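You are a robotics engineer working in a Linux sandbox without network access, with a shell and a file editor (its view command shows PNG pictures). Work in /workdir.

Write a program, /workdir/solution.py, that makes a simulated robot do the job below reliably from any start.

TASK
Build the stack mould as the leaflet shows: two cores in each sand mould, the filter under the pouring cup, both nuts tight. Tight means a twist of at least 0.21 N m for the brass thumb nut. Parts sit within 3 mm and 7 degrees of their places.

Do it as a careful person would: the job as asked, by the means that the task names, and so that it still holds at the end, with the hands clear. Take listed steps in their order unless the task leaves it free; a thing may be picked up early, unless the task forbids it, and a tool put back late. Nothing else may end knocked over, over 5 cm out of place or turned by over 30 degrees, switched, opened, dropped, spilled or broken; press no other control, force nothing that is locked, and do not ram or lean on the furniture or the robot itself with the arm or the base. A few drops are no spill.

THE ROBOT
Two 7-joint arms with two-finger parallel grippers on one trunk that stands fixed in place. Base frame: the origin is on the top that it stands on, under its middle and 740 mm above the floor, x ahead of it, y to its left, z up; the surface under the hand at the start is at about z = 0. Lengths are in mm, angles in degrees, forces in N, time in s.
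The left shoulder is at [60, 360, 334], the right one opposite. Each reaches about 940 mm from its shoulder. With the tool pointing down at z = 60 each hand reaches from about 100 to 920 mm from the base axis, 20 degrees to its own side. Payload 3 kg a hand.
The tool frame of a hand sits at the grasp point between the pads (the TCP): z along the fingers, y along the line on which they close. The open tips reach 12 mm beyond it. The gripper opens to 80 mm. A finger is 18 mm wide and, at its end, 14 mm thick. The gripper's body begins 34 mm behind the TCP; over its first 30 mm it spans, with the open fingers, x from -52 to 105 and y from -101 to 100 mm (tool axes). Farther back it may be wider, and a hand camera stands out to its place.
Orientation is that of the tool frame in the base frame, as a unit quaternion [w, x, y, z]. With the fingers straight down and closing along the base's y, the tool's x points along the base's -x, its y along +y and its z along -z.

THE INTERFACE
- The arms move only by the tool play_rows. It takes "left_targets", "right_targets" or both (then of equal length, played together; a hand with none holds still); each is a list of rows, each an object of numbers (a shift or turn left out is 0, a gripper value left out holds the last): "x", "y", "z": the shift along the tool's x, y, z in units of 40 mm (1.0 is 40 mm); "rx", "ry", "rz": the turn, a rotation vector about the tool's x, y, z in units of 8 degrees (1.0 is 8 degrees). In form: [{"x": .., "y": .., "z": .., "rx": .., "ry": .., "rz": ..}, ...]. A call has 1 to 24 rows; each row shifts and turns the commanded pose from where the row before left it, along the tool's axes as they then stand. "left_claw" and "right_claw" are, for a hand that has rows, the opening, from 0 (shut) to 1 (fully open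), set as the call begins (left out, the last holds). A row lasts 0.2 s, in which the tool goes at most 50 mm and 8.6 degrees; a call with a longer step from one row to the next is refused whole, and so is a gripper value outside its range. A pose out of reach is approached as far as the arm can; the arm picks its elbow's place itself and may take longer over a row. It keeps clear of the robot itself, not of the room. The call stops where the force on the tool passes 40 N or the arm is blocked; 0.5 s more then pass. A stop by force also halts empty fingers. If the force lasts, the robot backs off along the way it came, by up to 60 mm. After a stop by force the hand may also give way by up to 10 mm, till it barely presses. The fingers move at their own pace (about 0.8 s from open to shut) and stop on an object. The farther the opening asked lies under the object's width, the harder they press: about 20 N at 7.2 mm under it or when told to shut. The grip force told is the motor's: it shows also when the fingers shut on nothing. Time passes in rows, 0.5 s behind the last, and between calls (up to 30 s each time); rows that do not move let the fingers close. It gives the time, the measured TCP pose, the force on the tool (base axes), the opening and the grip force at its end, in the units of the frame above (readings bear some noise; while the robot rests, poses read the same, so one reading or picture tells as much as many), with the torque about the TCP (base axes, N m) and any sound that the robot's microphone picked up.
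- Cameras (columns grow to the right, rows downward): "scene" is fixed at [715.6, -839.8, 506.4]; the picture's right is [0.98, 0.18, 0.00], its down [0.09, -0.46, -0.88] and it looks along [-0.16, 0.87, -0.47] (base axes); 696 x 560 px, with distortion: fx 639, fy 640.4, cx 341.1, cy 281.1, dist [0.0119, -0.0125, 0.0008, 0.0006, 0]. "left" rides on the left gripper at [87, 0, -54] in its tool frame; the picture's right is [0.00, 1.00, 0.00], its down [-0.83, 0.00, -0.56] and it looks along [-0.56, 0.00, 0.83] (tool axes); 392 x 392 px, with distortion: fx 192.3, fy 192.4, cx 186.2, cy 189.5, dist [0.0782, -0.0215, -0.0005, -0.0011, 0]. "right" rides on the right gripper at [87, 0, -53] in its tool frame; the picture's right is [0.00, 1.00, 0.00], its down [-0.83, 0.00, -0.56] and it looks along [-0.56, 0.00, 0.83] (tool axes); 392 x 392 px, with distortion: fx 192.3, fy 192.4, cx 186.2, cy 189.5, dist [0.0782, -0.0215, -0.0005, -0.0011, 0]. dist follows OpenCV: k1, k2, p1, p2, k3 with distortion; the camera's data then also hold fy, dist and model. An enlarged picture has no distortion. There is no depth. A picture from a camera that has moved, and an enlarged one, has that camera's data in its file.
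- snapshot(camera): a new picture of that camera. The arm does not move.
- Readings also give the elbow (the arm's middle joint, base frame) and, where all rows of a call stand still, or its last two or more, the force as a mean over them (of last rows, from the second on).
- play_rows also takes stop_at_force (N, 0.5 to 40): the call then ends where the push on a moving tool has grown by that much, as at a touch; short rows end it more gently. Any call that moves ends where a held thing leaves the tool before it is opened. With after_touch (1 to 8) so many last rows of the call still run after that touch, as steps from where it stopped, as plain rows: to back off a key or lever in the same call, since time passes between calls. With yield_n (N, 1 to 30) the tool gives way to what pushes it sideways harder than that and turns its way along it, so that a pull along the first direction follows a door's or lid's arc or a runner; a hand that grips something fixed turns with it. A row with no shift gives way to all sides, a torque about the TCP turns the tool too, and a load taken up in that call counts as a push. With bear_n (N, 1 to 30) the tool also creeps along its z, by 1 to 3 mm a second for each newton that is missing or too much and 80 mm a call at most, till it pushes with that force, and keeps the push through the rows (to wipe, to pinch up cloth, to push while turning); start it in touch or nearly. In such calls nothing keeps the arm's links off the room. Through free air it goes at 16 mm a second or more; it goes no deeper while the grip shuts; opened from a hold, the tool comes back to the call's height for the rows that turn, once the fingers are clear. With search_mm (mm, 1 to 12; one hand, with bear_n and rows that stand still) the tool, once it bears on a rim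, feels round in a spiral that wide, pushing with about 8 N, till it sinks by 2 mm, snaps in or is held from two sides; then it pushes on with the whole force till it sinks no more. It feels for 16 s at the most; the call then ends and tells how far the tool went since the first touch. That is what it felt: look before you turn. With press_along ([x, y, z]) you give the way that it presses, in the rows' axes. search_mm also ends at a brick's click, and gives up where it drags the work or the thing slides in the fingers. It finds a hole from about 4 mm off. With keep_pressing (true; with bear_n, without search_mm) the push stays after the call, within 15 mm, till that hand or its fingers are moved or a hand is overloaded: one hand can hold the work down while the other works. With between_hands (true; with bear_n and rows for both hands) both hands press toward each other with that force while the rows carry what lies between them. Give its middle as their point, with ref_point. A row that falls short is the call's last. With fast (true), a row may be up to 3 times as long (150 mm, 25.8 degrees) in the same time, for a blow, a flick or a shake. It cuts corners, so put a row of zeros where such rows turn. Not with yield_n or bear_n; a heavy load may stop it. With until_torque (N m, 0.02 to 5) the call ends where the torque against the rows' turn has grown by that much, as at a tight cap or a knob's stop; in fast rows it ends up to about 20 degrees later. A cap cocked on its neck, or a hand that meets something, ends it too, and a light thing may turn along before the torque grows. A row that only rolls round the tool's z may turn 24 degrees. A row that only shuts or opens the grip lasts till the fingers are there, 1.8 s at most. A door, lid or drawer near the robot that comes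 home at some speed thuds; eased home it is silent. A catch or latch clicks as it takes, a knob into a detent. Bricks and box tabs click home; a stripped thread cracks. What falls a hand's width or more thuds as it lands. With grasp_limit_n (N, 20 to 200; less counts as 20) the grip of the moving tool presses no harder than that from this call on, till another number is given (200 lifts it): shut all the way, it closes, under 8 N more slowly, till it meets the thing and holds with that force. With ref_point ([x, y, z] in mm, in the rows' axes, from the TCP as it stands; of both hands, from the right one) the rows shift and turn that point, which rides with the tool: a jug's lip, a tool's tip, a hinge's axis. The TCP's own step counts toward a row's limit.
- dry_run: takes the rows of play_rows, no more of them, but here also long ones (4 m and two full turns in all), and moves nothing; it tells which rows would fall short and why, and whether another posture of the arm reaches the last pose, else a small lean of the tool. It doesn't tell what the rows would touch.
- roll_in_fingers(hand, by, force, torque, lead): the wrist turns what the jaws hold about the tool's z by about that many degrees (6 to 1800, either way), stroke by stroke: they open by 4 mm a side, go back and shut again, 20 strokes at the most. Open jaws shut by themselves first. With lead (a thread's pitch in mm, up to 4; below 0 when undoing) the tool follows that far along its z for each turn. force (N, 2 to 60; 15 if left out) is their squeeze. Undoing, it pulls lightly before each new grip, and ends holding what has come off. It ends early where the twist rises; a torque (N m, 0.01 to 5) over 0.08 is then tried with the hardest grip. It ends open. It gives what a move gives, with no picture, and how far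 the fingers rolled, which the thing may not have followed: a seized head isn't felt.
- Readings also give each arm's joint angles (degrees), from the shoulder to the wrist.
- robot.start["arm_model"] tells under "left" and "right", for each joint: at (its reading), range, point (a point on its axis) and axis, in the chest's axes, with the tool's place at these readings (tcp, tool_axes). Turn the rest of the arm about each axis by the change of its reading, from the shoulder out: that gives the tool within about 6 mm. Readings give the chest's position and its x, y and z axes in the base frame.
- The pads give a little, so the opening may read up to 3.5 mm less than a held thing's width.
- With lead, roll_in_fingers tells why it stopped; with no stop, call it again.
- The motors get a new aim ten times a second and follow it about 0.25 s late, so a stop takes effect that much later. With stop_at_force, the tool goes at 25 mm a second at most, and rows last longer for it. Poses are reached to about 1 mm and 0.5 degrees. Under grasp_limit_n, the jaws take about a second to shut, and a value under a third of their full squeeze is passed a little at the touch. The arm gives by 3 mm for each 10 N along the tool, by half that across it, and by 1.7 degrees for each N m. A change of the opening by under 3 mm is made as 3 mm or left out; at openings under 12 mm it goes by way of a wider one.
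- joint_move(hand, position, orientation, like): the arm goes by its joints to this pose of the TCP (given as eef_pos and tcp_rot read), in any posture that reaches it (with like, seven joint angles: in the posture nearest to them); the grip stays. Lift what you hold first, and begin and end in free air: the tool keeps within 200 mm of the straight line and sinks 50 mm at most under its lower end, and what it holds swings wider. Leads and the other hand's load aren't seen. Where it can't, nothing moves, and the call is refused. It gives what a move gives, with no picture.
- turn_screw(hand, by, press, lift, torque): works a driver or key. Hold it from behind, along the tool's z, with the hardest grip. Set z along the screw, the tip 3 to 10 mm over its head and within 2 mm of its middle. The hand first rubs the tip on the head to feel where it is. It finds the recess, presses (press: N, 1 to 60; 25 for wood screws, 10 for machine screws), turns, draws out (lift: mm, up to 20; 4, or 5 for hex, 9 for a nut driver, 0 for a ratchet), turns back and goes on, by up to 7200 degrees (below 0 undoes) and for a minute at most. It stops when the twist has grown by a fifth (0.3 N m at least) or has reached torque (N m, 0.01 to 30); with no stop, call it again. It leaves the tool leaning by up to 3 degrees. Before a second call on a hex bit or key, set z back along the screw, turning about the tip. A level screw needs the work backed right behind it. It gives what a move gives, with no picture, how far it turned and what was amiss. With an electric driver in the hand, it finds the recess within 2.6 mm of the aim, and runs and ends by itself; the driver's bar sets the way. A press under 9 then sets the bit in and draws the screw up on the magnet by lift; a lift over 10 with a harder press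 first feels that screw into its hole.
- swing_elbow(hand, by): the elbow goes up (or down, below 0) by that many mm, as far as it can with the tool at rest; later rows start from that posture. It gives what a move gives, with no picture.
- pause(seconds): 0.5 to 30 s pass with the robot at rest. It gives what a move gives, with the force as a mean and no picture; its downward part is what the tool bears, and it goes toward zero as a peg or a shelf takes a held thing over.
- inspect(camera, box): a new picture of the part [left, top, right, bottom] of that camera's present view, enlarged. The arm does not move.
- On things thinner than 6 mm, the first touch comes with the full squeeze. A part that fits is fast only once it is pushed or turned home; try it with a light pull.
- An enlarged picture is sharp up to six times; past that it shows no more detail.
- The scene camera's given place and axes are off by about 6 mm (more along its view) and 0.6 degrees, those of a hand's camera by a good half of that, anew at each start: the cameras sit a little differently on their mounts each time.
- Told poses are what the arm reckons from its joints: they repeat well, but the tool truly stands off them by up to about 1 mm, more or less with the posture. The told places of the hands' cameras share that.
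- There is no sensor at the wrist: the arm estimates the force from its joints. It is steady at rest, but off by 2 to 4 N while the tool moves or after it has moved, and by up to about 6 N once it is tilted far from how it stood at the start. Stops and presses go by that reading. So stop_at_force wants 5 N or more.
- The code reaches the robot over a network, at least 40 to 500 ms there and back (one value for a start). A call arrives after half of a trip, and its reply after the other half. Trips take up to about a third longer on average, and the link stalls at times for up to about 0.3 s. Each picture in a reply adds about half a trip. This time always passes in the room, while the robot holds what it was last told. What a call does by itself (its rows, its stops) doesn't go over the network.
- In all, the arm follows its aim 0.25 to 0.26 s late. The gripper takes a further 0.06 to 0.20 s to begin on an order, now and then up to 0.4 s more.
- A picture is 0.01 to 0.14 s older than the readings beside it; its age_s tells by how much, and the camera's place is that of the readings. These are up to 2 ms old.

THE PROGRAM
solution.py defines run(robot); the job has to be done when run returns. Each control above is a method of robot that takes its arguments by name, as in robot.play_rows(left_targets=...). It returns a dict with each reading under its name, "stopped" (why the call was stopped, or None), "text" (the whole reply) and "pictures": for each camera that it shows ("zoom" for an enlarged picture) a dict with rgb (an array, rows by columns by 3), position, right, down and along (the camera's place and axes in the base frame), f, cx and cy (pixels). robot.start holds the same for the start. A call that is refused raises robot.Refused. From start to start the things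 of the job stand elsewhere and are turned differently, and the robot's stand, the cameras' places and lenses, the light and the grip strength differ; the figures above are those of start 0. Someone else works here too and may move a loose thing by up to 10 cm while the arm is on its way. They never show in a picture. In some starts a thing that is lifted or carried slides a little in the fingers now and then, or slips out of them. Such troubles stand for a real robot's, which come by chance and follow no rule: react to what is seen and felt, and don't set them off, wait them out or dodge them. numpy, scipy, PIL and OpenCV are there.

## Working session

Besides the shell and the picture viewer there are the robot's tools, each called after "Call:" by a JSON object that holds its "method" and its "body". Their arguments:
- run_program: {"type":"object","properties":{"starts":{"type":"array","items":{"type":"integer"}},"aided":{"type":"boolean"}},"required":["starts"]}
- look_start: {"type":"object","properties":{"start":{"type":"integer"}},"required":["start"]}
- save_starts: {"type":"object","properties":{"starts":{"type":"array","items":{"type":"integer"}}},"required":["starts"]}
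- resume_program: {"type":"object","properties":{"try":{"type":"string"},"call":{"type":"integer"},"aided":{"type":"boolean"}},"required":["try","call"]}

Start 0 reads:
t: 0.0
left_eef_pos: [616.7, 241.1, 329.6]
left_tcp_rot: [0.0, 0.001, 1.0, 0.001]
left_contact_force: [0.0, 0.0, 0.0]
left_moment: [0.0, 0.0, 0.0]
left_grip_width: 79.9
left_gripper_force: 0.1
left_joint angles: [7.5, 3.8, 4.6, 114.1, -0.4, 62.0, 12.3]
left_elbow: [160.9, 340.0, 644.0]
right_eef_pos: [620.4, -245.4, 289.5]
right_tcp_rot: [0.001, -0.001, 1.0, 0.0]
right_contact_force: [0.0, 0.0, 0.0]
right_moment: [0.0, 0.0, 0.0]
right_grip_width: 79.9
right_gripper_force: 0.0
right_joint angles: [6.5, 6.5, 5.3, 116.9, -0.8, 56.5, 12.0]
right_elbow: [176.0, -338.9, 639.1]
chest position: [0.1, 0.1, 334.0]
chest axes: [[1.0, 0.0, 0.0], [0.0, 1.0, 0.0], [0.0, 0.0, 1.0]]
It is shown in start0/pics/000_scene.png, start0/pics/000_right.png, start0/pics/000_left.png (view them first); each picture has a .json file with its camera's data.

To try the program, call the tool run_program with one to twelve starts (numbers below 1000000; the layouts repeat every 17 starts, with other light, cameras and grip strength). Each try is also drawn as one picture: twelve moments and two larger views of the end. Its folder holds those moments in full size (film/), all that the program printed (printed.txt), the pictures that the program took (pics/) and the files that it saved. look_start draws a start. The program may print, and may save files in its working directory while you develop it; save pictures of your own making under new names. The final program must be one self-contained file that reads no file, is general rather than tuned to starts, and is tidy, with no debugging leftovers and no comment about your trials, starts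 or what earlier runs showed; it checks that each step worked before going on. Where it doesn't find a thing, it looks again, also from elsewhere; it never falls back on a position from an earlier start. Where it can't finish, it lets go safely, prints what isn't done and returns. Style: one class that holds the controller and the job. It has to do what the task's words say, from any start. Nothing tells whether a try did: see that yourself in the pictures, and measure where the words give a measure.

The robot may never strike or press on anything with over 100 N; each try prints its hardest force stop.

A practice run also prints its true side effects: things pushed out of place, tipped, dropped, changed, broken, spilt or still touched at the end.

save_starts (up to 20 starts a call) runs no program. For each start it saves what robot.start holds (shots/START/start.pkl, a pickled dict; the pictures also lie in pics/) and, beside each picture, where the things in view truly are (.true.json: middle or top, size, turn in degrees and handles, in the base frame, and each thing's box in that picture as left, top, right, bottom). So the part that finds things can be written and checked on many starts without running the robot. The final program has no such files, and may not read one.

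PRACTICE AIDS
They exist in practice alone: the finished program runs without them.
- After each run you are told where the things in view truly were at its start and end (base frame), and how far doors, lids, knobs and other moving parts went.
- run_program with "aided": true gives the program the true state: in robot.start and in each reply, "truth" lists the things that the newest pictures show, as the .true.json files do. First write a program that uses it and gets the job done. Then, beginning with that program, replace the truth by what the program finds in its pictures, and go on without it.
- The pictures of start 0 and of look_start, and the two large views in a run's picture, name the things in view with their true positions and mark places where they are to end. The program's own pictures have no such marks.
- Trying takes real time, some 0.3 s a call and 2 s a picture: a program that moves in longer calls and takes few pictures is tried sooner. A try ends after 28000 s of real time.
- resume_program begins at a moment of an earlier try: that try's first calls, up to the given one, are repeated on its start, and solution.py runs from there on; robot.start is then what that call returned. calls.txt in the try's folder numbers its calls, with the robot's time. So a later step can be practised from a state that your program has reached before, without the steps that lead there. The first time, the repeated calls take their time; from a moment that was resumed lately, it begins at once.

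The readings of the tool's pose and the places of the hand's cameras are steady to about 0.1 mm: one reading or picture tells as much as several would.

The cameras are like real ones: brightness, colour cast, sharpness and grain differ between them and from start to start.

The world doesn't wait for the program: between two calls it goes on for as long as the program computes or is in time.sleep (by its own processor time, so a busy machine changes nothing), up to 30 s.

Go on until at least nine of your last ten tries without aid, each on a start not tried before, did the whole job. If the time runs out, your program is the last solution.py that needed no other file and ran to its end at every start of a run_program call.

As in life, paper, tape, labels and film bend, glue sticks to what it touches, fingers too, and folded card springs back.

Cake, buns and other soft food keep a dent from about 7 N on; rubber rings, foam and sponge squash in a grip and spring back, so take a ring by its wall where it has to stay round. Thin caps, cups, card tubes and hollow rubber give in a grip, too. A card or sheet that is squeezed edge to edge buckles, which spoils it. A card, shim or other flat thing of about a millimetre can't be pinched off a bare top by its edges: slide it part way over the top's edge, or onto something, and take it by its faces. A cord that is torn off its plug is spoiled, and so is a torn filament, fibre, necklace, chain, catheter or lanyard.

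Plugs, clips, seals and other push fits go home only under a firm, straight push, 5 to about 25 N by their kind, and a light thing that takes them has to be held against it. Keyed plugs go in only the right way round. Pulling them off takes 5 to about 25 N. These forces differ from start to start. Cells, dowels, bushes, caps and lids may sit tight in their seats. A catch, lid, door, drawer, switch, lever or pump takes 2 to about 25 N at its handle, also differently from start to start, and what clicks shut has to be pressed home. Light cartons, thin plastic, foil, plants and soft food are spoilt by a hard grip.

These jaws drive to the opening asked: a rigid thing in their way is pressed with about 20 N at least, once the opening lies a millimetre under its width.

```bash
cd /workdir; ls -laR . | head -50; cat start0/pics/*.json; nproc; free -g; python3 -c "import cv2, scipy, numpy; print(cv2.__version__, scipy.__version__, numpy.__version__)"
```

```text
.:
total 16
drwxr-xr-x  4 agent agent 4096 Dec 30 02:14 .
drwxr-xr-x 22 root  root  4096 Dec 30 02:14 ..
drwxr-xr-x  2 agent agent 4096 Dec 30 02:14 pics
drwxr-xr-x  3 agent agent 4096 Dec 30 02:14 start0

./pics:
total 8
drwxr-xr-x 2 agent agent 4096 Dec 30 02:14 .
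drwxr-xr-x 4 agent agent 4096 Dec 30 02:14 ..

./start0:
total 12
drwxr-xr-x 3 agent agent 4096 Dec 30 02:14 .
drwxr-xr-x 4 agent agent 4096 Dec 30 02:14 ..
drwxr-xr-x 2 agent agent 4096 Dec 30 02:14 pics

./start0/pics:
total 956
drwxr-xr-x 2 agent agent   4096 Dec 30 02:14 .
drwxr-xr-x 3 agent agent   4096 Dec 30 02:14 ..
-rw-r--r-- 1 agent agent    272 Jan  1  1970 000_left.json
-rw-r--r-- 1 agent agent 210474 Jan  1  1970 000_left.png
-rw-r--r-- 1 agent agent    273 Jan  1  1970 000_right.json
-rw-r--r-- 1 agent agent 223583 Jan  1  1970 000_right.png
-rw-r--r-- 1 agent agent    272 Jan  1  1970 000_scene.json
-rw-r--r-- 1 agent agent 519091 Jan  1  1970 000_scene.png
{"position": [530.5, 240.7, 383.7], "right": [0.0018, 1.0, 0.0015], "down": [0.8268, -0.0024, 0.5624], "along": [0.5624, 0.0002, -0.8268], "f": 192.3, "cx": 186.2, "cy": 189.5, "fy": 192.4, "dist": [0.0782, -0.0215, -0.0005, -0.0011, 0], "model": "radial", "age_s": 0.106}{"position": [533.3, -245.6, 343.5], "right": [-0.0004, 1.0, 0.0003], "down": [0.8255, 0.0003, 0.5644], "along": [0.5644, 0.0004, -0.8255], "f": 192.3, "cx": 186.2, "cy": 189.5, "fy": 192.4, "dist": [0.0782, -0.0215, -0.0005, -0.0011, 0], "model": "radial", "age_s": 0.101}{"position": [715.6, -839.8, 506.4], "right": [0.9828, 0.1848, 0.0], "down": [0.0864, -0.4595, -0.884], "along": [-0.1634, 0.8687, -0.4675], "f": 639.0, "cx": 341.1, "cy": 281.1, "fy": 640.4, "dist": [0.0119, -0.0125, 0.0008, 0.0006, 0], "model": "radial", "age_s": 0.123}2
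               total        used        free      shared  buff/cache   available
Mem:               3           0           3           0           0           3
Swap:              0           0           0
4.12.0 1.16.1 2.3.5
```

View /workdir/start0/pics/000_scene.png

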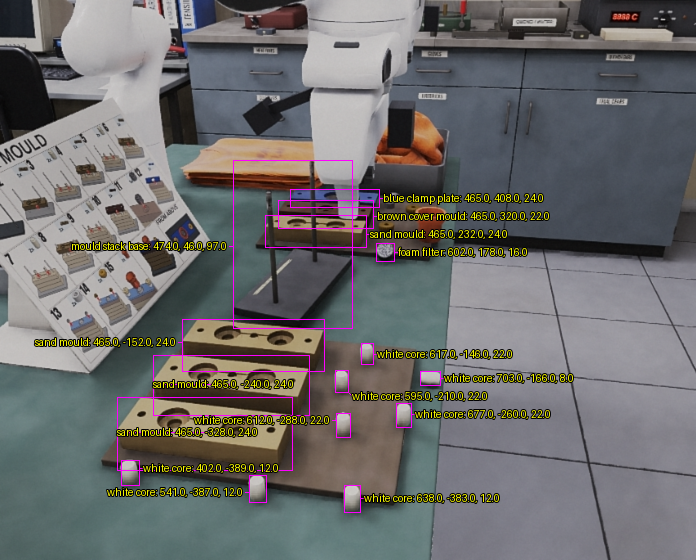

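View /workdir/start0/pics/000_right.png

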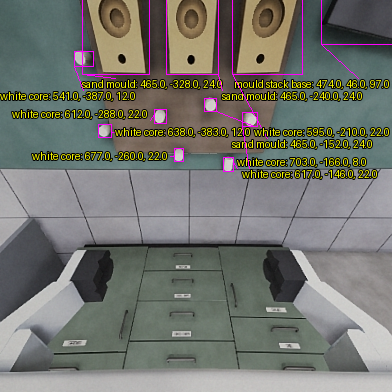

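View /workdir/start0/pics/000_left.png

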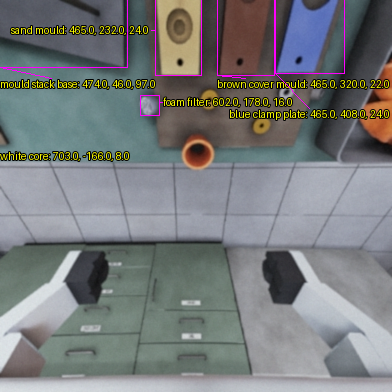

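Call:
{"method": "save_starts", "body": {"starts": [0,1,2,3,4,5,6,7,8,9,10,11,12,13,14,15,16]}}

```text
shots/0: start.pkl, pics/000_scene.true.json, pics/000_right.true.json, pics/000_left.true.json
shots/1: start.pkl, pics/000_scene.true.json, pics/000_right.true.json, pics/000_left.true.json
shots/2: start.pkl, pics/000_scene.true.json, pics/000_right.true.json, pics/000_left.true.json
shots/3: start.pkl, pics/000_scene.true.json, pics/000_right.true.json, pics/000_left.true.json
shots/4: start.pkl, pics/000_scene.true.json, pics/000_right.true.json, pics/000_left.true.json
shots/5: start.pkl, pics/000_scene.true.json, pics/000_right.true.json, pics/000_left.true.json
shots/6: start.pkl, pics/000_scene.true.json, pics/000_right.true.json, pics/000_left.true.json
shots/7: start.pkl, pics/000_scene.true.json, pics/000_right.true.json, pics/000_left.true.json
shots/8: start.pkl, pics/000_scene.true.json, pics/000_right.true.json, pics/000_left.true.json
shots/9: start.pkl, pics/000_scene.true.json, pics/000_right.true.json, pics/000_left.true.json
shots/10: start.pkl, pics/000_scene.true.json, pics/000_right.true.json, pics/000_left.true.json
shots/11: start.pkl, pics/000_scene.true.json, pics/000_right.true.json, pics/000_left.true.json
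shots/12: start.pkl, pics/000_scene.true.json, pics/000_right.true.json, pics/000_left.true.json
shots/13: start.pkl, pics/000_scene.true.json, pics/000_right.true.json, pics/000_left.true.json
shots/14: start.pkl, pics/000_scene.true.json, pics/000_right.true.json, pics/000_left.true.json
shots/15: start.pkl, pics/000_scene.true.json, pics/000_right.true.json, pics/000_left.true.json
shots/16: start.pkl, pics/000_scene.true.json, pics/000_right.true.json, pics/000_left.true.json
```

```bash
cd /workdir; ls shots/0 shots/0/pics; cat shots/0/pics/000_scene.true.json; echo; cat shots/0/pics/000_left.true.json; python3 -c "
import pickle
s=pickle.load(open('shots/0/start.pkl','rb'))
for k,v in s.items():
    if k=='pictures':
        for c,p in v.items(): print(c,{a:(b.shape if a=='rgb' else b) for a,b in p.items()})
    else: print(k,':',v)
"
```

```text
shots/0:
pics
start.pkl

shots/0/pics:
000_left.json
000_left.png
000_left.true.json
000_right.json
000_right.png
000_right.true.json
000_scene.json
000_scene.png
000_scene.true.json
{"time_s": 0.0, "things": [{"name": "mould stack base", "centre": [474.0, 46.0, 97.0], "size": [220.0, 110.0, 194.0], "yaw": -101.0, "tilt": 0, "foot_top_z": [0.0, 194.0], "box": [233, 160, 352, 328]}, {"name": "sand mould", "centre": [465.0, -328.0, 24.0], "size": [180.0, 56.0, 28.0], "yaw": -180.0, "tilt": 0, "foot_top_z": [10.0, 38.0], "box": [117, 397, 292, 470]}, {"name": "white core", "centre": [541.0, -387.0, 12.0], "size": [16.0, 16.0, 24.0], "yaw": -53.0, "tilt": 0, "foot_top_z": [0.0, 24.0], "box": [249, 475, 266, 502]}, {"name": "white core", "centre": [402.0, -389.0, 12.0], "size": [16.0, 16.0, 24.0], "yaw": 56.0, "tilt": 0, "foot_top_z": [0.0, 24.0], "box": [121, 460, 139, 485]}, {"name": "sand mould", "centre": [465.0, -240.0,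 24.0], "size": [180.0, 56.0, 28.0], "yaw": -180.0, "tilt": 0, "foot_top_z": [10.0, 38.0], "box": [153, 355, 309, 415]}, {"name": "white core", "centre": [638.0, -383.0, 12.0], "size": [16.0, 16.0, 24.0], "yaw": -55.0, "tilt": 0, "foot_top_z": [0.0, 24.0], "box": [344, 485, 360, 512]}, {"name": "white core", "centre": [612.0, -288.0, 22.0], "size": [16.0, 16.0, 24.0], "yaw": -148.0, "tilt": 0, "foot_top_z": [10.0, 34.0], "box": [336, 413, 350, 437]}, {"name": "sand mould", "centre": [465.0, -152.0, 24.0], "size": [180.0, 56.0, 28.0], "yaw": -180.0, "tilt": 0, "foot_top_z": [10.0, 38.0], "box": [182, 319, 324, 371]}, {"name": "white core", "centre": [595.0, -210.0, 22.0], "size": [16.0, 16.0, 24.0], "yaw": 90.0, "tilt": 0, "foot_top_z": [10.0, 34.0], "box": [335, 370, 348, 392]}, {"name": "white core", "centre": [677.0, -260.0, 22.0], "size": [16.0, 16.0, 24.0], "yaw": -73.0, "tilt": 0, "foot_top_z": [10.0, 34.0], "box": [396, 403, 411, 427]}, {"name": "sand mould", "centre": [465.0, 232.0, 24.0], "size": [180.0, 56.0, 28.0], "yaw": 180.0, "tilt": 0, "foot_top_z": [10.0, 38.0], "box": [265, 215, 366, 247]}, {"name": "white core", "centre": [703.0, -166.0, 8.0], "size": [16.0, 16.0, 24.0], "yaw": 92.0, "tilt": 90, "foot_top_z": [-1.0, 17.0], "box": [420, 371, 440, 385]}, {"name": "white core", "centre": [617.0, -146.0, 22.0], "size": [16.0, 16.0, 24.0], "yaw": 127.0, "tilt": 0, "foot_top_z": [10.0, 34.0], "box": [361, 343, 373, 364]}, {"name": "brown cover mould", "centre": [465.0, 320.0, 22.0], "size": [180.0, 56.0, 24.0], "yaw": 180.0, "tilt": 0, "foot_top_z": [10.0, 34.0], "box": [278, 200, 373, 228]}, {"name": "foam filter", "centre": [602.0, 178.0, 16.0], "size": [30.0, 30.0, 18.0], "yaw": 100.0, "tilt": 39, "foot_top_z": [-2.0, 33.0], "box": [376, 243, 394, 261]}, {"name":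 "blue clamp plate", "centre": [465.0, 408.0, 24.0], "size": [180.0, 56.0, 8.0], "yaw": 180.0, "tilt": 0, "foot_top_z": [20.0, 28.0], "box": [290, 189, 379, 207]}]}
{"time_s": 0.0, "things": [{"name": "mould stack base", "centre": [474.0, 46.0, 97.0], "size": [220.0, 110.0, 194.0], "yaw": -101.0, "tilt": 0, "foot_top_z": [0.0, 194.0], "box": [-25, -21, 127, 67]}, {"name": "sand mould", "centre": [465.0, -328.0, 24.0], "size": [180.0, 56.0, 28.0], "yaw": -180.0, "tilt": 0, "foot_top_z": [10.0, 38.0]}, {"name": "white core", "centre": [541.0, -387.0, 12.0], "size": [16.0, 16.0, 24.0], "yaw": -53.0, "tilt": 0, "foot_top_z": [0.0, 24.0]}, {"name": "white core", "centre": [402.0, -389.0, 12.0], "size": [16.0, 16.0, 24.0], "yaw": 56.0, "tilt": 0, "foot_top_z": [0.0, 24.0]}, {"name": "sand mould", "centre": [465.0, -240.0, 24.0], "size": [180.0, 56.0, 28.0], "yaw": -180.0, "tilt": 0, "foot_top_z": [10.0, 38.0]}, {"name": "white core", "centre": [638.0, -383.0, 12.0], "size": [16.0, 16.0, 24.0], "yaw": -55.0, "tilt": 0, "foot_top_z": [0.0, 24.0]}, {"name": "white core", "centre": [612.0, -288.0, 22.0], "size": [16.0, 16.0, 24.0], "yaw": -148.0, "tilt": 0, "foot_top_z": [10.0, 34.0]}, {"name": "sand mould", "centre": [465.0, -152.0, 24.0], "size": [180.0, 56.0, 28.0], "yaw": -180.0, "tilt": 0, "foot_top_z": [10.0, 38.0]}, {"name": "white core", "centre": [595.0, -210.0, 22.0], "size": [16.0, 16.0, 24.0], "yaw": 90.0, "tilt": 0, "foot_top_z": [10.0, 34.0]}, {"name": "white core", "centre": [677.0, -260.0, 22.0], "size": [16.0, 16.0, 24.0], "yaw": -73.0, "tilt": 0, "foot_top_z": [10.0, 34.0]}, {"name": "sand mould", "centre": [465.0, 232.0, 24.0], "size": [180.0, 56.0, 28.0], "yaw": 180.0, "tilt": 0, "foot_top_z": [10.0, 38.0], "box": [155, -19, 201, 75]}, {"name": "white core", "centre":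 [703.0, -166.0, 8.0], "size": [16.0, 16.0, 24.0], "yaw": 92.0, "tilt": 90, "foot_top_z": [-1.0, 17.0], "box": [-23, 148, -11, 162]}, {"name": "white core", "centre": [617.0, -146.0, 22.0], "size": [16.0, 16.0, 24.0], "yaw": 127.0, "tilt": 0, "foot_top_z": [10.0, 34.0]}, {"name": "brown cover mould", "centre": [465.0, 320.0, 22.0], "size": [180.0, 56.0, 24.0], "yaw": 180.0, "tilt": 0, "foot_top_z": [10.0, 34.0], "box": [217, -20, 274, 75]}, {"name": "foam filter", "centre": [602.0, 178.0, 16.0], "size": [30.0, 30.0, 18.0], "yaw": 100.0, "tilt": 39, "foot_top_z": [-2.0, 33.0], "box": [140, 95, 159, 115]}, {"name": "blue clamp plate", "centre": [465.0, 408.0, 24.0], "size": [180.0, 56.0, 8.0], "yaw": 180.0, "tilt": 0, "foot_top_z": [20.0, 28.0], "box": [275, -21, 344, 73]}]}stopped : None
text : t: 0.0
left_eef_pos: [616.7, 241.1, 329.6]
left_tcp_rot: [0.0, 0.001, 1.0, 0.001]
left_contact_force: [0.0, 0.0, 0.0]
left_moment: [0.0, 0.0, 0.0]
left_grip_width: 79.9
left_gripper_force: 0.1
left_joint angles: [7.5, 3.8, 4.6, 114.1, -0.4, 62.0, 12.3]
left_elbow: [160.9, 340.0, 644.0]
right_eef_pos: [620.4, -245.4, 289.5]
right_tcp_rot: [0.001, -0.001, 1.0, 0.0]
right_contact_force: [0.0, 0.0, 0.0]
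right_moment: [0.0, 0.0, 0.0]
right_grip_width: 79.9
right_gripper_force: 0.0
right_joint angles: [6.5, 6.5, 5.3, 116.9, -0.8, 56.5, 12.0]
right_elbow: [176.0, -338.9, 639.1]
chest position: [0.1, 0.1, 334.0]
chest axes: [[1.0, 0.0, 0.0], [0.0, 1.0, 0.0], [0.0, 0.0, 1.0]]
t : 0.0
left_eef_pos : [616.7, 241.1, 329.6]
left_tcp_rot : [0.0, 0.001, 1.0, 0.001]
left_contact_force : [0.0, 0.0, 0.0]
left_moment : [0.0, 0.0, 0.0]
left_grip_width : 79.9
left_gripper_force : 0.1
left_joint angles : [7.5, 3.8, 4.6, 114.1, -0.4, 62.0, 12.3]
left_elbow : [160.9, 340.0, 644.0]
right_eef_pos : [620.4, -245.4, 289.5]
right_tcp_rot : [0.001, -0.001, 1.0, 0.0]
right_contact_force : [0.0, 0.0, 0.0]
right_moment : [0.0, 0.0, 0.0]
right_grip_width : 79.9
right_gripper_force : 0.0
right_joint angles : [6.5, 6.5, 5.3, 116.9, -0.8, 56.5, 12.0]
right_elbow : [176.0, -338.9, 639.1]
chest position : [0.1, 0.1, 334.0]
chest axes : [[1.0, 0.0, 0.0], [0.0, 1.0, 0.0], [0.0, 0.0, 1.0]]
scene {'position': array([ 715.6, -839.8,  506.4]), 'right': array([0.9828, 0.1848, 0.    ]), 'down': array([ 0.0864, -0.4595, -0.884 ]), 'along': array([-0.1634,  0.8687, -0.4675]), 'f': 639.0, 'cx': 341.1, 'cy': 281.1, 'fy': 640.4, 'dist': array([ 0.0119, -0.0125,  0.0008,  0.0006,  0.    ]), 'model': 'radial', 'age_s': 0.123, 'rgb': (560, 696, 3)}
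right {'position': array([ 533.3, -245.6,  343.5]), 'right': array([-4.e-04,  1.e+00,  3.e-04]), 'down': array([8.255e-01, 3.000e-04, 5.644e-01]), 'along': array([ 5.644e-01,  4.000e-04, -8.255e-01]), 'f': 192.3, 'cx': 186.2, 'cy': 189.5, 'fy': 192.4, 'dist': array([ 0.0782, -0.0215, -0.0005, -0.0011,  0.    ]), 'model': 'radial', 'age_s': 0.101, 'rgb': (392, 392, 3)}
left {'position': array([530.5, 240.7, 383.7]), 'right': array([0.0018, 1.    , 0.0015]), 'down': array([ 0.8268, -0.0024,  0.5624]), 'along': array([ 5.624e-01,  2.000e-04, -8.268e-01]), 'f': 192.3, 'cx': 186.2, 'cy': 189.5, 'fy': 192.4, 'dist': array([ 0.0782, -0.0215, -0.0005, -0.0011,  0.    ]), 'model': 'radial', 'age_s': 0.106, 'rgb': (392, 392, 3)}
arm_model : {'left': {'at': [7.54, 3.84, 4.64, 114.12, -0.44, 62.05, 12.33], 'range': [[-164.0, 164.0], [-99.0, 99.0], [-164.0, 164.0], [6.0, 174.0], [-164.0, 164.0], [-33.0, 179.0], [-209.0, 119.0]], 'point': [[60.0, 360.0, 0.0], [60.0, 360.0, 0.0], [81.0, 357.2, 315.3], [161.4, 339.8, 309.8], [530.7, 259.6, 202.7], [530.7, 259.6, 202.7], [616.7, 240.8, 95.7]], 'axis': [[0.0, 0.0, -1.0], [0.1313, 0.9913, 0.0], [-0.0663, 0.0088, -0.9978], [0.2109, 0.9775, -0.0054], [-0.863, 0.1888, 0.4687], [0.2144, 0.9767, 0.0014], [-0.0003, -0.0014, 1.0]], 'slides': [False, False, False, False, False, False, False], 'tcp': [616.7, 241.0, -4.3], 'tool_axes': [[-1.0, 0.001, -0.0003], [0.001, 1.0, 0.0014], [0.0003, 0.0014, -1.0]]}, 'right': {'at': [6.45, 6.47, 5.26, 116.93, -0.76, 56.49, 12.03], 'range': [[-164.0, 164.0], [-99.0, 99.0], [-164.0, 164.0], [6.0, 174.0], [-164.0, 164.0], [-33.0, 179.0], [-209.0, 119.0]], 'point': [[60.0, -360.0, 0.0], [60.0, -360.0, 0.0], [95.4, -356.0, 314.0], [175.7, -339.3, 304.8], [533.9, -263.8, 162.4], [533.9, -263.8, 162.4], [620.2, -245.4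, 55.6]], 'axis': [[0.0, 0.0, 1.0], [-0.1124, 0.9937, 0.0], [0.112, 0.0127, 0.9936], [-0.2024, 0.9793, 0.0103], [0.8167, 0.1746, -0.55], [-0.2095, 0.9778, -0.0008], [0.0025, -0.0002, -1.0]], 'slides': [False, False, False, False, False, False, False], 'tcp': [620.4, -245.4, -44.4], 'tool_axes': [[-1.0, -0.001, -0.0025], [-0.001, 1.0, -0.0002], [0.0025, -0.0002, -1.0]]}}
```

```bash
cd /workdir; cat > lay.py <<'E'
import json,sys,pickle
for s in range(17):
    things={}
    seen=[]
    for c in ['scene','left','right']:
        for t in json.load(open(f'shots/{s}/pics/000_{c}.true.json'))['things']:
            k=(t['name'],tuple(t['centre']))
            things[k]=t
    st=pickle.load(open(f'shots/{s}/start.pkl','rb'))
    print('== start',s, st['left_eef_pos'],st['right_eef_pos'],st['pictures']['scene']['position'],st['chest position'])
    for k,t in sorted(things.items()):
        print('  ',t['name'],t['centre'],t['size'] if s==0 or t['name'][:5] not in('white','sand ','mould','brown','blue ','foam ') else '', 'yaw',t['yaw'],'tilt',t['tilt'], {a:b for a,b in t.items() if a not in('name','centre','size','yaw','tilt','box','foot_top_z')} or '')
E
python3 lay.py | head -150
python3 -c "
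from PIL import Image
W=Image.new('RGB',(696*3,560*3))
for i in range(9): W.paste(Image.open(f'shots/{i}/pics/000_scene.png'),(696*(i%3),560*(i//3)))
W.save('m1.png')
W=Image.new('RGB',(696*3,560*3))
for i in range(8): W.paste(Image.open(f'shots/{i+9}/pics/000_scene.png'),(696*(i%3),560*(i//3)))
W.save('m2.png')
"
```

```text
== start 0 [616.7, 241.1, 329.6] [620.4, -245.4, 289.5] [ 715.6 -839.8  506.4] [0.1, 0.1, 334.0]
   blue clamp plate [465.0, 408.0, 24.0] [180.0, 56.0, 8.0] yaw 180.0 tilt 0 
   brown cover mould [465.0, 320.0, 22.0] [180.0, 56.0, 24.0] yaw 180.0 tilt 0 
   foam filter [602.0, 178.0, 16.0] [30.0, 30.0, 18.0] yaw 100.0 tilt 39 
   mould stack base [474.0, 46.0, 97.0] [220.0, 110.0, 194.0] yaw -101.0 tilt 0 
   sand mould [465.0, -328.0, 24.0] [180.0, 56.0, 28.0] yaw -180.0 tilt 0 
   sand mould [465.0, -240.0, 24.0] [180.0, 56.0, 28.0] yaw -180.0 tilt 0 
   sand mould [465.0, -152.0, 24.0] [180.0, 56.0, 28.0] yaw -180.0 tilt 0 
   sand mould [465.0, 232.0, 24.0] [180.0, 56.0, 28.0] yaw 180.0 tilt 0 
   white core [402.0, -389.0, 12.0] [16.0, 16.0, 24.0] yaw 56.0 tilt 0 
   white core [541.0, -387.0, 12.0] [16.0, 16.0, 24.0] yaw -53.0 tilt 0 
   white core [595.0, -210.0, 22.0] [16.0, 16.0, 24.0] yaw 90.0 tilt 0 
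   white core [612.0, -288.0, 22.0] [16.0, 16.0, 24.0] yaw -148.0 tilt 0 
   white core [617.0, -146.0, 22.0] [16.0, 16.0, 24.0] yaw 127.0 tilt 0 
   white core [638.0, -383.0, 12.0] [16.0, 16.0, 24.0] yaw -55.0 tilt 0 
   white core [677.0, -260.0, 22.0] [16.0, 16.0, 24.0] yaw -73.0 tilt 0 
   white core [703.0, -166.0, 8.0] [16.0, 16.0, 24.0] yaw 92.0 tilt 90 
== start 1 [558.7, 253.4, 336.3] [637.6, -240.9, 258.1] [ 557.  -523.7 1401.9] [-0.1, 0.2, 333.9]
   blue clamp plate [723.0, 348.0, 24.0]  yaw 135.0 tilt 0 
   brown cover mould [661.0, 286.0, 22.0]  yaw 135.0 tilt 0 
   foam filter [585.0, 53.0, 9.0]  yaw 63.0 tilt 0 
   mould stack base [414.0, 74.0, 97.0]  yaw 126.0 tilt 0 
   sand mould [265.0, -110.0, 24.0]  yaw 135.0 tilt 0 
   sand mould [309.0, -14.0, 24.0]  yaw -50.0 tilt 0 
   sand mould [599.0, 224.0, 24.0]  yaw 135.0 tilt 0 
   spacer collar [783.0, 228.0, 16.0] [22.0, 22.0, 12.0] yaw 45.0 tilt 0 
   white core [210.0, -278.0, 8.0]  yaw 134.0 tilt 90 
   white core [267.0, -318.0, 12.0]  yaw -63.0 tilt 0 
   white core [284.0, -219.0, 22.0]  yaw 110.0 tilt 0 
   white core [322.0, -272.0, 22.0]  yaw -170.0 tilt 0 
   white core [392.0, -299.0, 12.0]  yaw 110.0 tilt 0 
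   white core [428.0, -163.0, 22.0]  yaw -92.0 tilt 0 
   white core [449.0, -221.0, 22.0]  yaw -26.0 tilt 0 
   white core [497.0, -210.0, 8.0]  yaw -134.0 tilt 90 
== start 2 [483.4, 348.2, 311.8] [528.2, -185.2, 285.4] [1102.2 -743.5  371.3] [0.1, -0.0, 333.9]
   blue clamp plate [465.0, 458.0, 24.0]  yaw -180.0 tilt 0 
   brown cover mould [465.0, 370.0, 22.0]  yaw -180.0 tilt 0 
   foam filter [605.0, 149.0, 9.0]  yaw -164.0 tilt 0 
   mould stack base [447.0, 91.0, 97.0]  yaw 108.0 tilt 0 
   sand mould [429.0, -333.0, 23.0]  yaw 49.0 tilt 6 
   sand mould [465.0, -190.0, 24.0]  yaw -180.0 tilt 0 
   sand mould [465.0, -102.0, 24.0]  yaw -180.0 tilt 0 
   sand mould [465.0, 282.0, 24.0]  yaw -180.0 tilt 0 
   white core [577.0, -347.0, 12.0]  yaw -15.0 tilt 0 
   white core [580.0, -117.0, 22.0]  yaw -12.0 tilt 0 
   white core [593.0, -305.0, 22.0]  yaw 163.0 tilt 0 
   white core [610.0, -203.0, 22.0]  yaw 147.0 tilt 0 
   white core [647.0, -220.0, 22.0]  yaw 90.0 tilt 0 
   white core [692.0, -58.0, 8.0]  yaw -93.0 tilt 90 
   white core [698.0, -243.0, 8.0]  yaw 89.0 tilt 90 
   white core [701.0, -114.0, 8.0]  yaw -88.0 tilt 90 
== start 3 [621.0, 305.6, 316.4] [499.2, -204.0, 287.5] [1079.6 -632.   661.3] [0.0, 0.1, 333.9]
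   blue clamp plate [446.0, 396.0, 24.0]  yaw -177.0 tilt 0 
   brown cover mould [450.0, 309.0, 22.0]  yaw -177.0 tilt 0 
   foam filter [585.0, 215.0, 19.0]  yaw 93.0 tilt 0 
   mould stack base [451.0, 49.0, 97.0]  yaw 162.0 tilt 0 
   sand mould [422.0, -151.0, 24.0]  yaw -166.0 tilt 0 
   sand mould [440.0, -352.0, 24.0]  yaw 166.0 tilt 0 
   sand mould [455.0, 221.0, 24.0]  yaw -177.0 tilt 0 
   sand mould [465.0, -240.0, 24.0]  yaw -180.0 tilt 0 
   white core [587.0, -405.0, 12.0]  yaw -54.0 tilt 0 
   white core [595.0, -210.0, 22.0]  yaw 90.0 tilt 0 
   white core [626.0, -242.0, 22.0]  yaw 174.0 tilt 0 
   white core [627.0, -320.0, 22.0]  yaw 146.0 tilt 0 
   white core [636.0, -282.0, 22.0]  yaw -67.0 tilt 0 
   white core [641.0, -132.0, 22.0]  yaw 38.0 tilt 0 
   white core [650.0, -93.0, 12.0]  yaw -6.0 tilt 0 
   white core [671.0, -269.0, 22.0]  yaw -115.0 tilt 0 
== start 4 [530.9, 411.9, 280.4] [607.7, -128.3, 291.3] [ 852.8   45.2 1077.6] [-0.1, -0.0, 334.1]
   blue clamp plate [465.0, 458.0, 24.0]  yaw 180.0 tilt 0 
   brown cover mould [444.0, 371.0, 22.0]  yaw 5.0 tilt 0 
   foam filter [595.0, 270.0, 19.0]  yaw 90.0 tilt 0 
   mould stack base [537.0, 88.0, 97.0]  yaw -150.0 tilt 0 
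   sand mould [434.0, -292.0, 24.0]  yaw -168.0 tilt 0 
   sand mould [465.0, -190.0, 24.0]  yaw -180.0 tilt 0 
   sand mould [465.0, -102.0, 24.0]  yaw -180.0 tilt 0 
   sand mould [465.0, 282.0, 24.0]  yaw 180.0 tilt 0 
   white core [581.0, -156.0, 22.0]  yaw -125.0 tilt 0 
   white core [583.0, -337.0, 12.0]  yaw 59.0 tilt 0 
   white core [592.0, -111.0, 22.0]  yaw 61.0 tilt 0 
   white core [607.0, -263.0, 22.0]  yaw 63.0 tilt 0 
   white core [637.0, -77.0, 22.0]  yaw 120.0 tilt 0 
   white core [640.0, -203.0, 22.0]  yaw -19.0 tilt 0 
   white core [641.0, -253.0, 22.0]  yaw 131.0 tilt 0 
   white core [694.0, -206.0, 8.0]  yaw 88.0 tilt 90 
== start 5 [609.8, 285.4, 277.5] [584.0, -244.0, 337.3] [ 436.8 -819.1  643.3] [-0.0, -0.1, 334.1]
   blue clamp plate [711.0, 353.0, 24.0]  yaw 134.0 tilt 0 
   brown cover mould [648.0, 293.0, 22.0]  yaw 134.0 tilt 0 
   foam filter [597.0, 127.0, 9.0]  yaw -172.0 tilt 0 
   mould stack base [486.0, 46.0, 97.0]  yaw 142.0 tilt 0 
   sand mould [207.0, -161.0, 24.0]  yaw 135.0 tilt 0 
   sand mould [269.0, -99.0, 24.0]  yaw 135.0 tilt 0 
   sand mould [331.0, -37.0, 24.0]  yaw 135.0 tilt 0 
   sand mould [584.0, 232.0, 24.0]  yaw 134.0 tilt 0 
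   white core [204.0, -281.0, 12.0]  yaw -81.0 tilt 0 
   white core [265.0, -322.0, 12.0]  yaw 70.0 tilt 0 
   white core [330.0, -254.0, 22.0]  yaw -35.0 tilt 0 
   white core [361.0, -307.0, 22.0]  yaw -120.0 tilt 0 
   white core [393.0, -223.0, 22.0]  yaw -41.0 tilt 0 
   white core [410.0, -308.0, 8.0]  yaw -142.0 tilt 90 
   white core [456.0, -206.0, 22.0]  yaw 74.0 tilt 0 
   white core [470.0, -114.0, 22.0]  yaw 164.0 tilt 0 
== start 6 [484.2, 269.9, 330.2] [672.5, -178.1, 280.8] [ 874.  -976.7  954.1] [0.1, -0.0, 333.9]
   blue clamp plate [465.0, 408.0, 24.0]  yaw 180.0 tilt 0 
   brown cover mould [465.0, 320.0, 22.0]  yaw 180.0 tilt 0 
   foam filter [402.0, -7.0, 9.0]  yaw -31.0 tilt 0 
   mould stack base [502.0, 25.0, 97.0]  yaw 93.0 tilt 0 
   sand mould [465.0, -328.0, 24.0]  yaw 180.0 tilt 0 
   sand mould [465.0, -240.0, 24.0]  yaw 180.0 tilt 0 
   sand mould [465.0, -152.0, 24.0]  yaw 180.0 tilt 0 
   sand mould [465.0, 232.0, 24.0]  yaw 180.0 tilt 0 
   white core [458.0, -402.0, 12.0]  yaw -91.0 tilt 0 
   white core [530.0, -396.0, 12.0]  yaw 154.0 tilt 0 
   white core [590.0, -242.0, 22.0]  yaw 106.0 tilt 0 
   white core [613.0, -121.0, 22.0]  yaw 42.0 tilt 0 
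   white core [636.0, -401.0, 12.0]  yaw -60.0 tilt 0 
   white core [662.0, -88.0, 8.0]  yaw -1.0 tilt 90 
   white core [663.0, -362.0, 22.0]  yaw -3.0 tilt 0 
   white core [675.0, -269.0, 22.0]  yaw -180.0 tilt 0 
== start 7 [483.4, 302.4, 335.0] [543.3, -136.3, 292.0] [ 783.7  128.  1119.7] [-0.1, 0.0, 334.2]
   blue clamp plate [465.0, 458.0, 24.0]  yaw 180.0 tilt 0 
   brown cover mould [465.0, 370.0, 22.0]  yaw 180.0 tilt 0 
   foam filter [595.0, 270.0, 19.0]  yaw 90.0 tilt 0 
   mould stack base [453.0, 66.0, 97.0]  yaw -12.0 tilt 0 
   sand mould [465.0, -278.0, 24.0]  yaw -180.0 tilt 0 
   sand mould [465.0, -190.0, 24.0]  yaw -180.0 tilt 0 
   sand mould [465.0, -102.0, 24.0]  yaw -180.0 tilt 0 
   sand mould [465.0, 282.0, 24.0]  yaw 180.0 tilt 0 
   white core [574.0, -337.0, 12.0]  yaw 48.0 tilt 0 
   white core [589.0, -268.0, 22.0]  yaw 29.0 tilt 0 
   white core [604.0, -223.0, 22.0]  yaw 91.0 tilt 0 
   white core [609.0, -169.0, 22.0]  yaw -155.0 tilt 0 
   white core [613.0, -321.0, 22.0]  yaw -120.0 tilt 0 
   white core [644.0, -110.0, 22.0]  yaw 94.0 tilt 0 
   white core [653.0, -71.0, 22.0]  yaw 113.0 tilt 0 
   white core [689.0, -115.0, 12.0]  yaw -147.0 tilt 0 
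== start 8 [513.7, 335.4, 314.4] [522.2, -120.3, 317.8] [1291.9 -793.8  892.3] [0.2, 0.2, 333.9]
   blue clamp plate [465.0, 458.0, 24.0]  yaw -180.0 tilt 0 
   brown cover mould [465.0, 370.0, 22.0]  yaw -180.0 tilt 0 
   foam filter [580.0, 185.0, 9.0]  yaw 74.0 tilt 0 
   mould stack base [430.0, 53.0, 97.0]  yaw 174.0 tilt 0 
   sand mould [465.0, -190.0, 24.0]  yaw -180.0 tilt 0 
   sand mould [472.0, -354.0, 22.0]  yaw -58.0 tilt 5 
   sand mould [483.0, -104.0, 24.0]  yaw 5.0 tilt 0 
   sand mould [491.0, 276.0, 24.0]  yaw -174.0 tilt 0 
   white core [598.0, -298.0, 22.0]  yaw -180.0 tilt 0 
   white core [618.0, -265.0, 22.0]  yaw 147.0 tilt 0 
   white core [623.0, -78.0, 22.0]  yaw 178.0 tilt 0 
   white core [633.0, -194.0, 22.0]  yaw 120.0 tilt 0 
   white core [637.0, -345.0, 12.0]  yaw -131.0 tilt 0 Exception ignored on flushing sys.stdout:
BrokenPipeError: [Errno 32] Broken pipe
```

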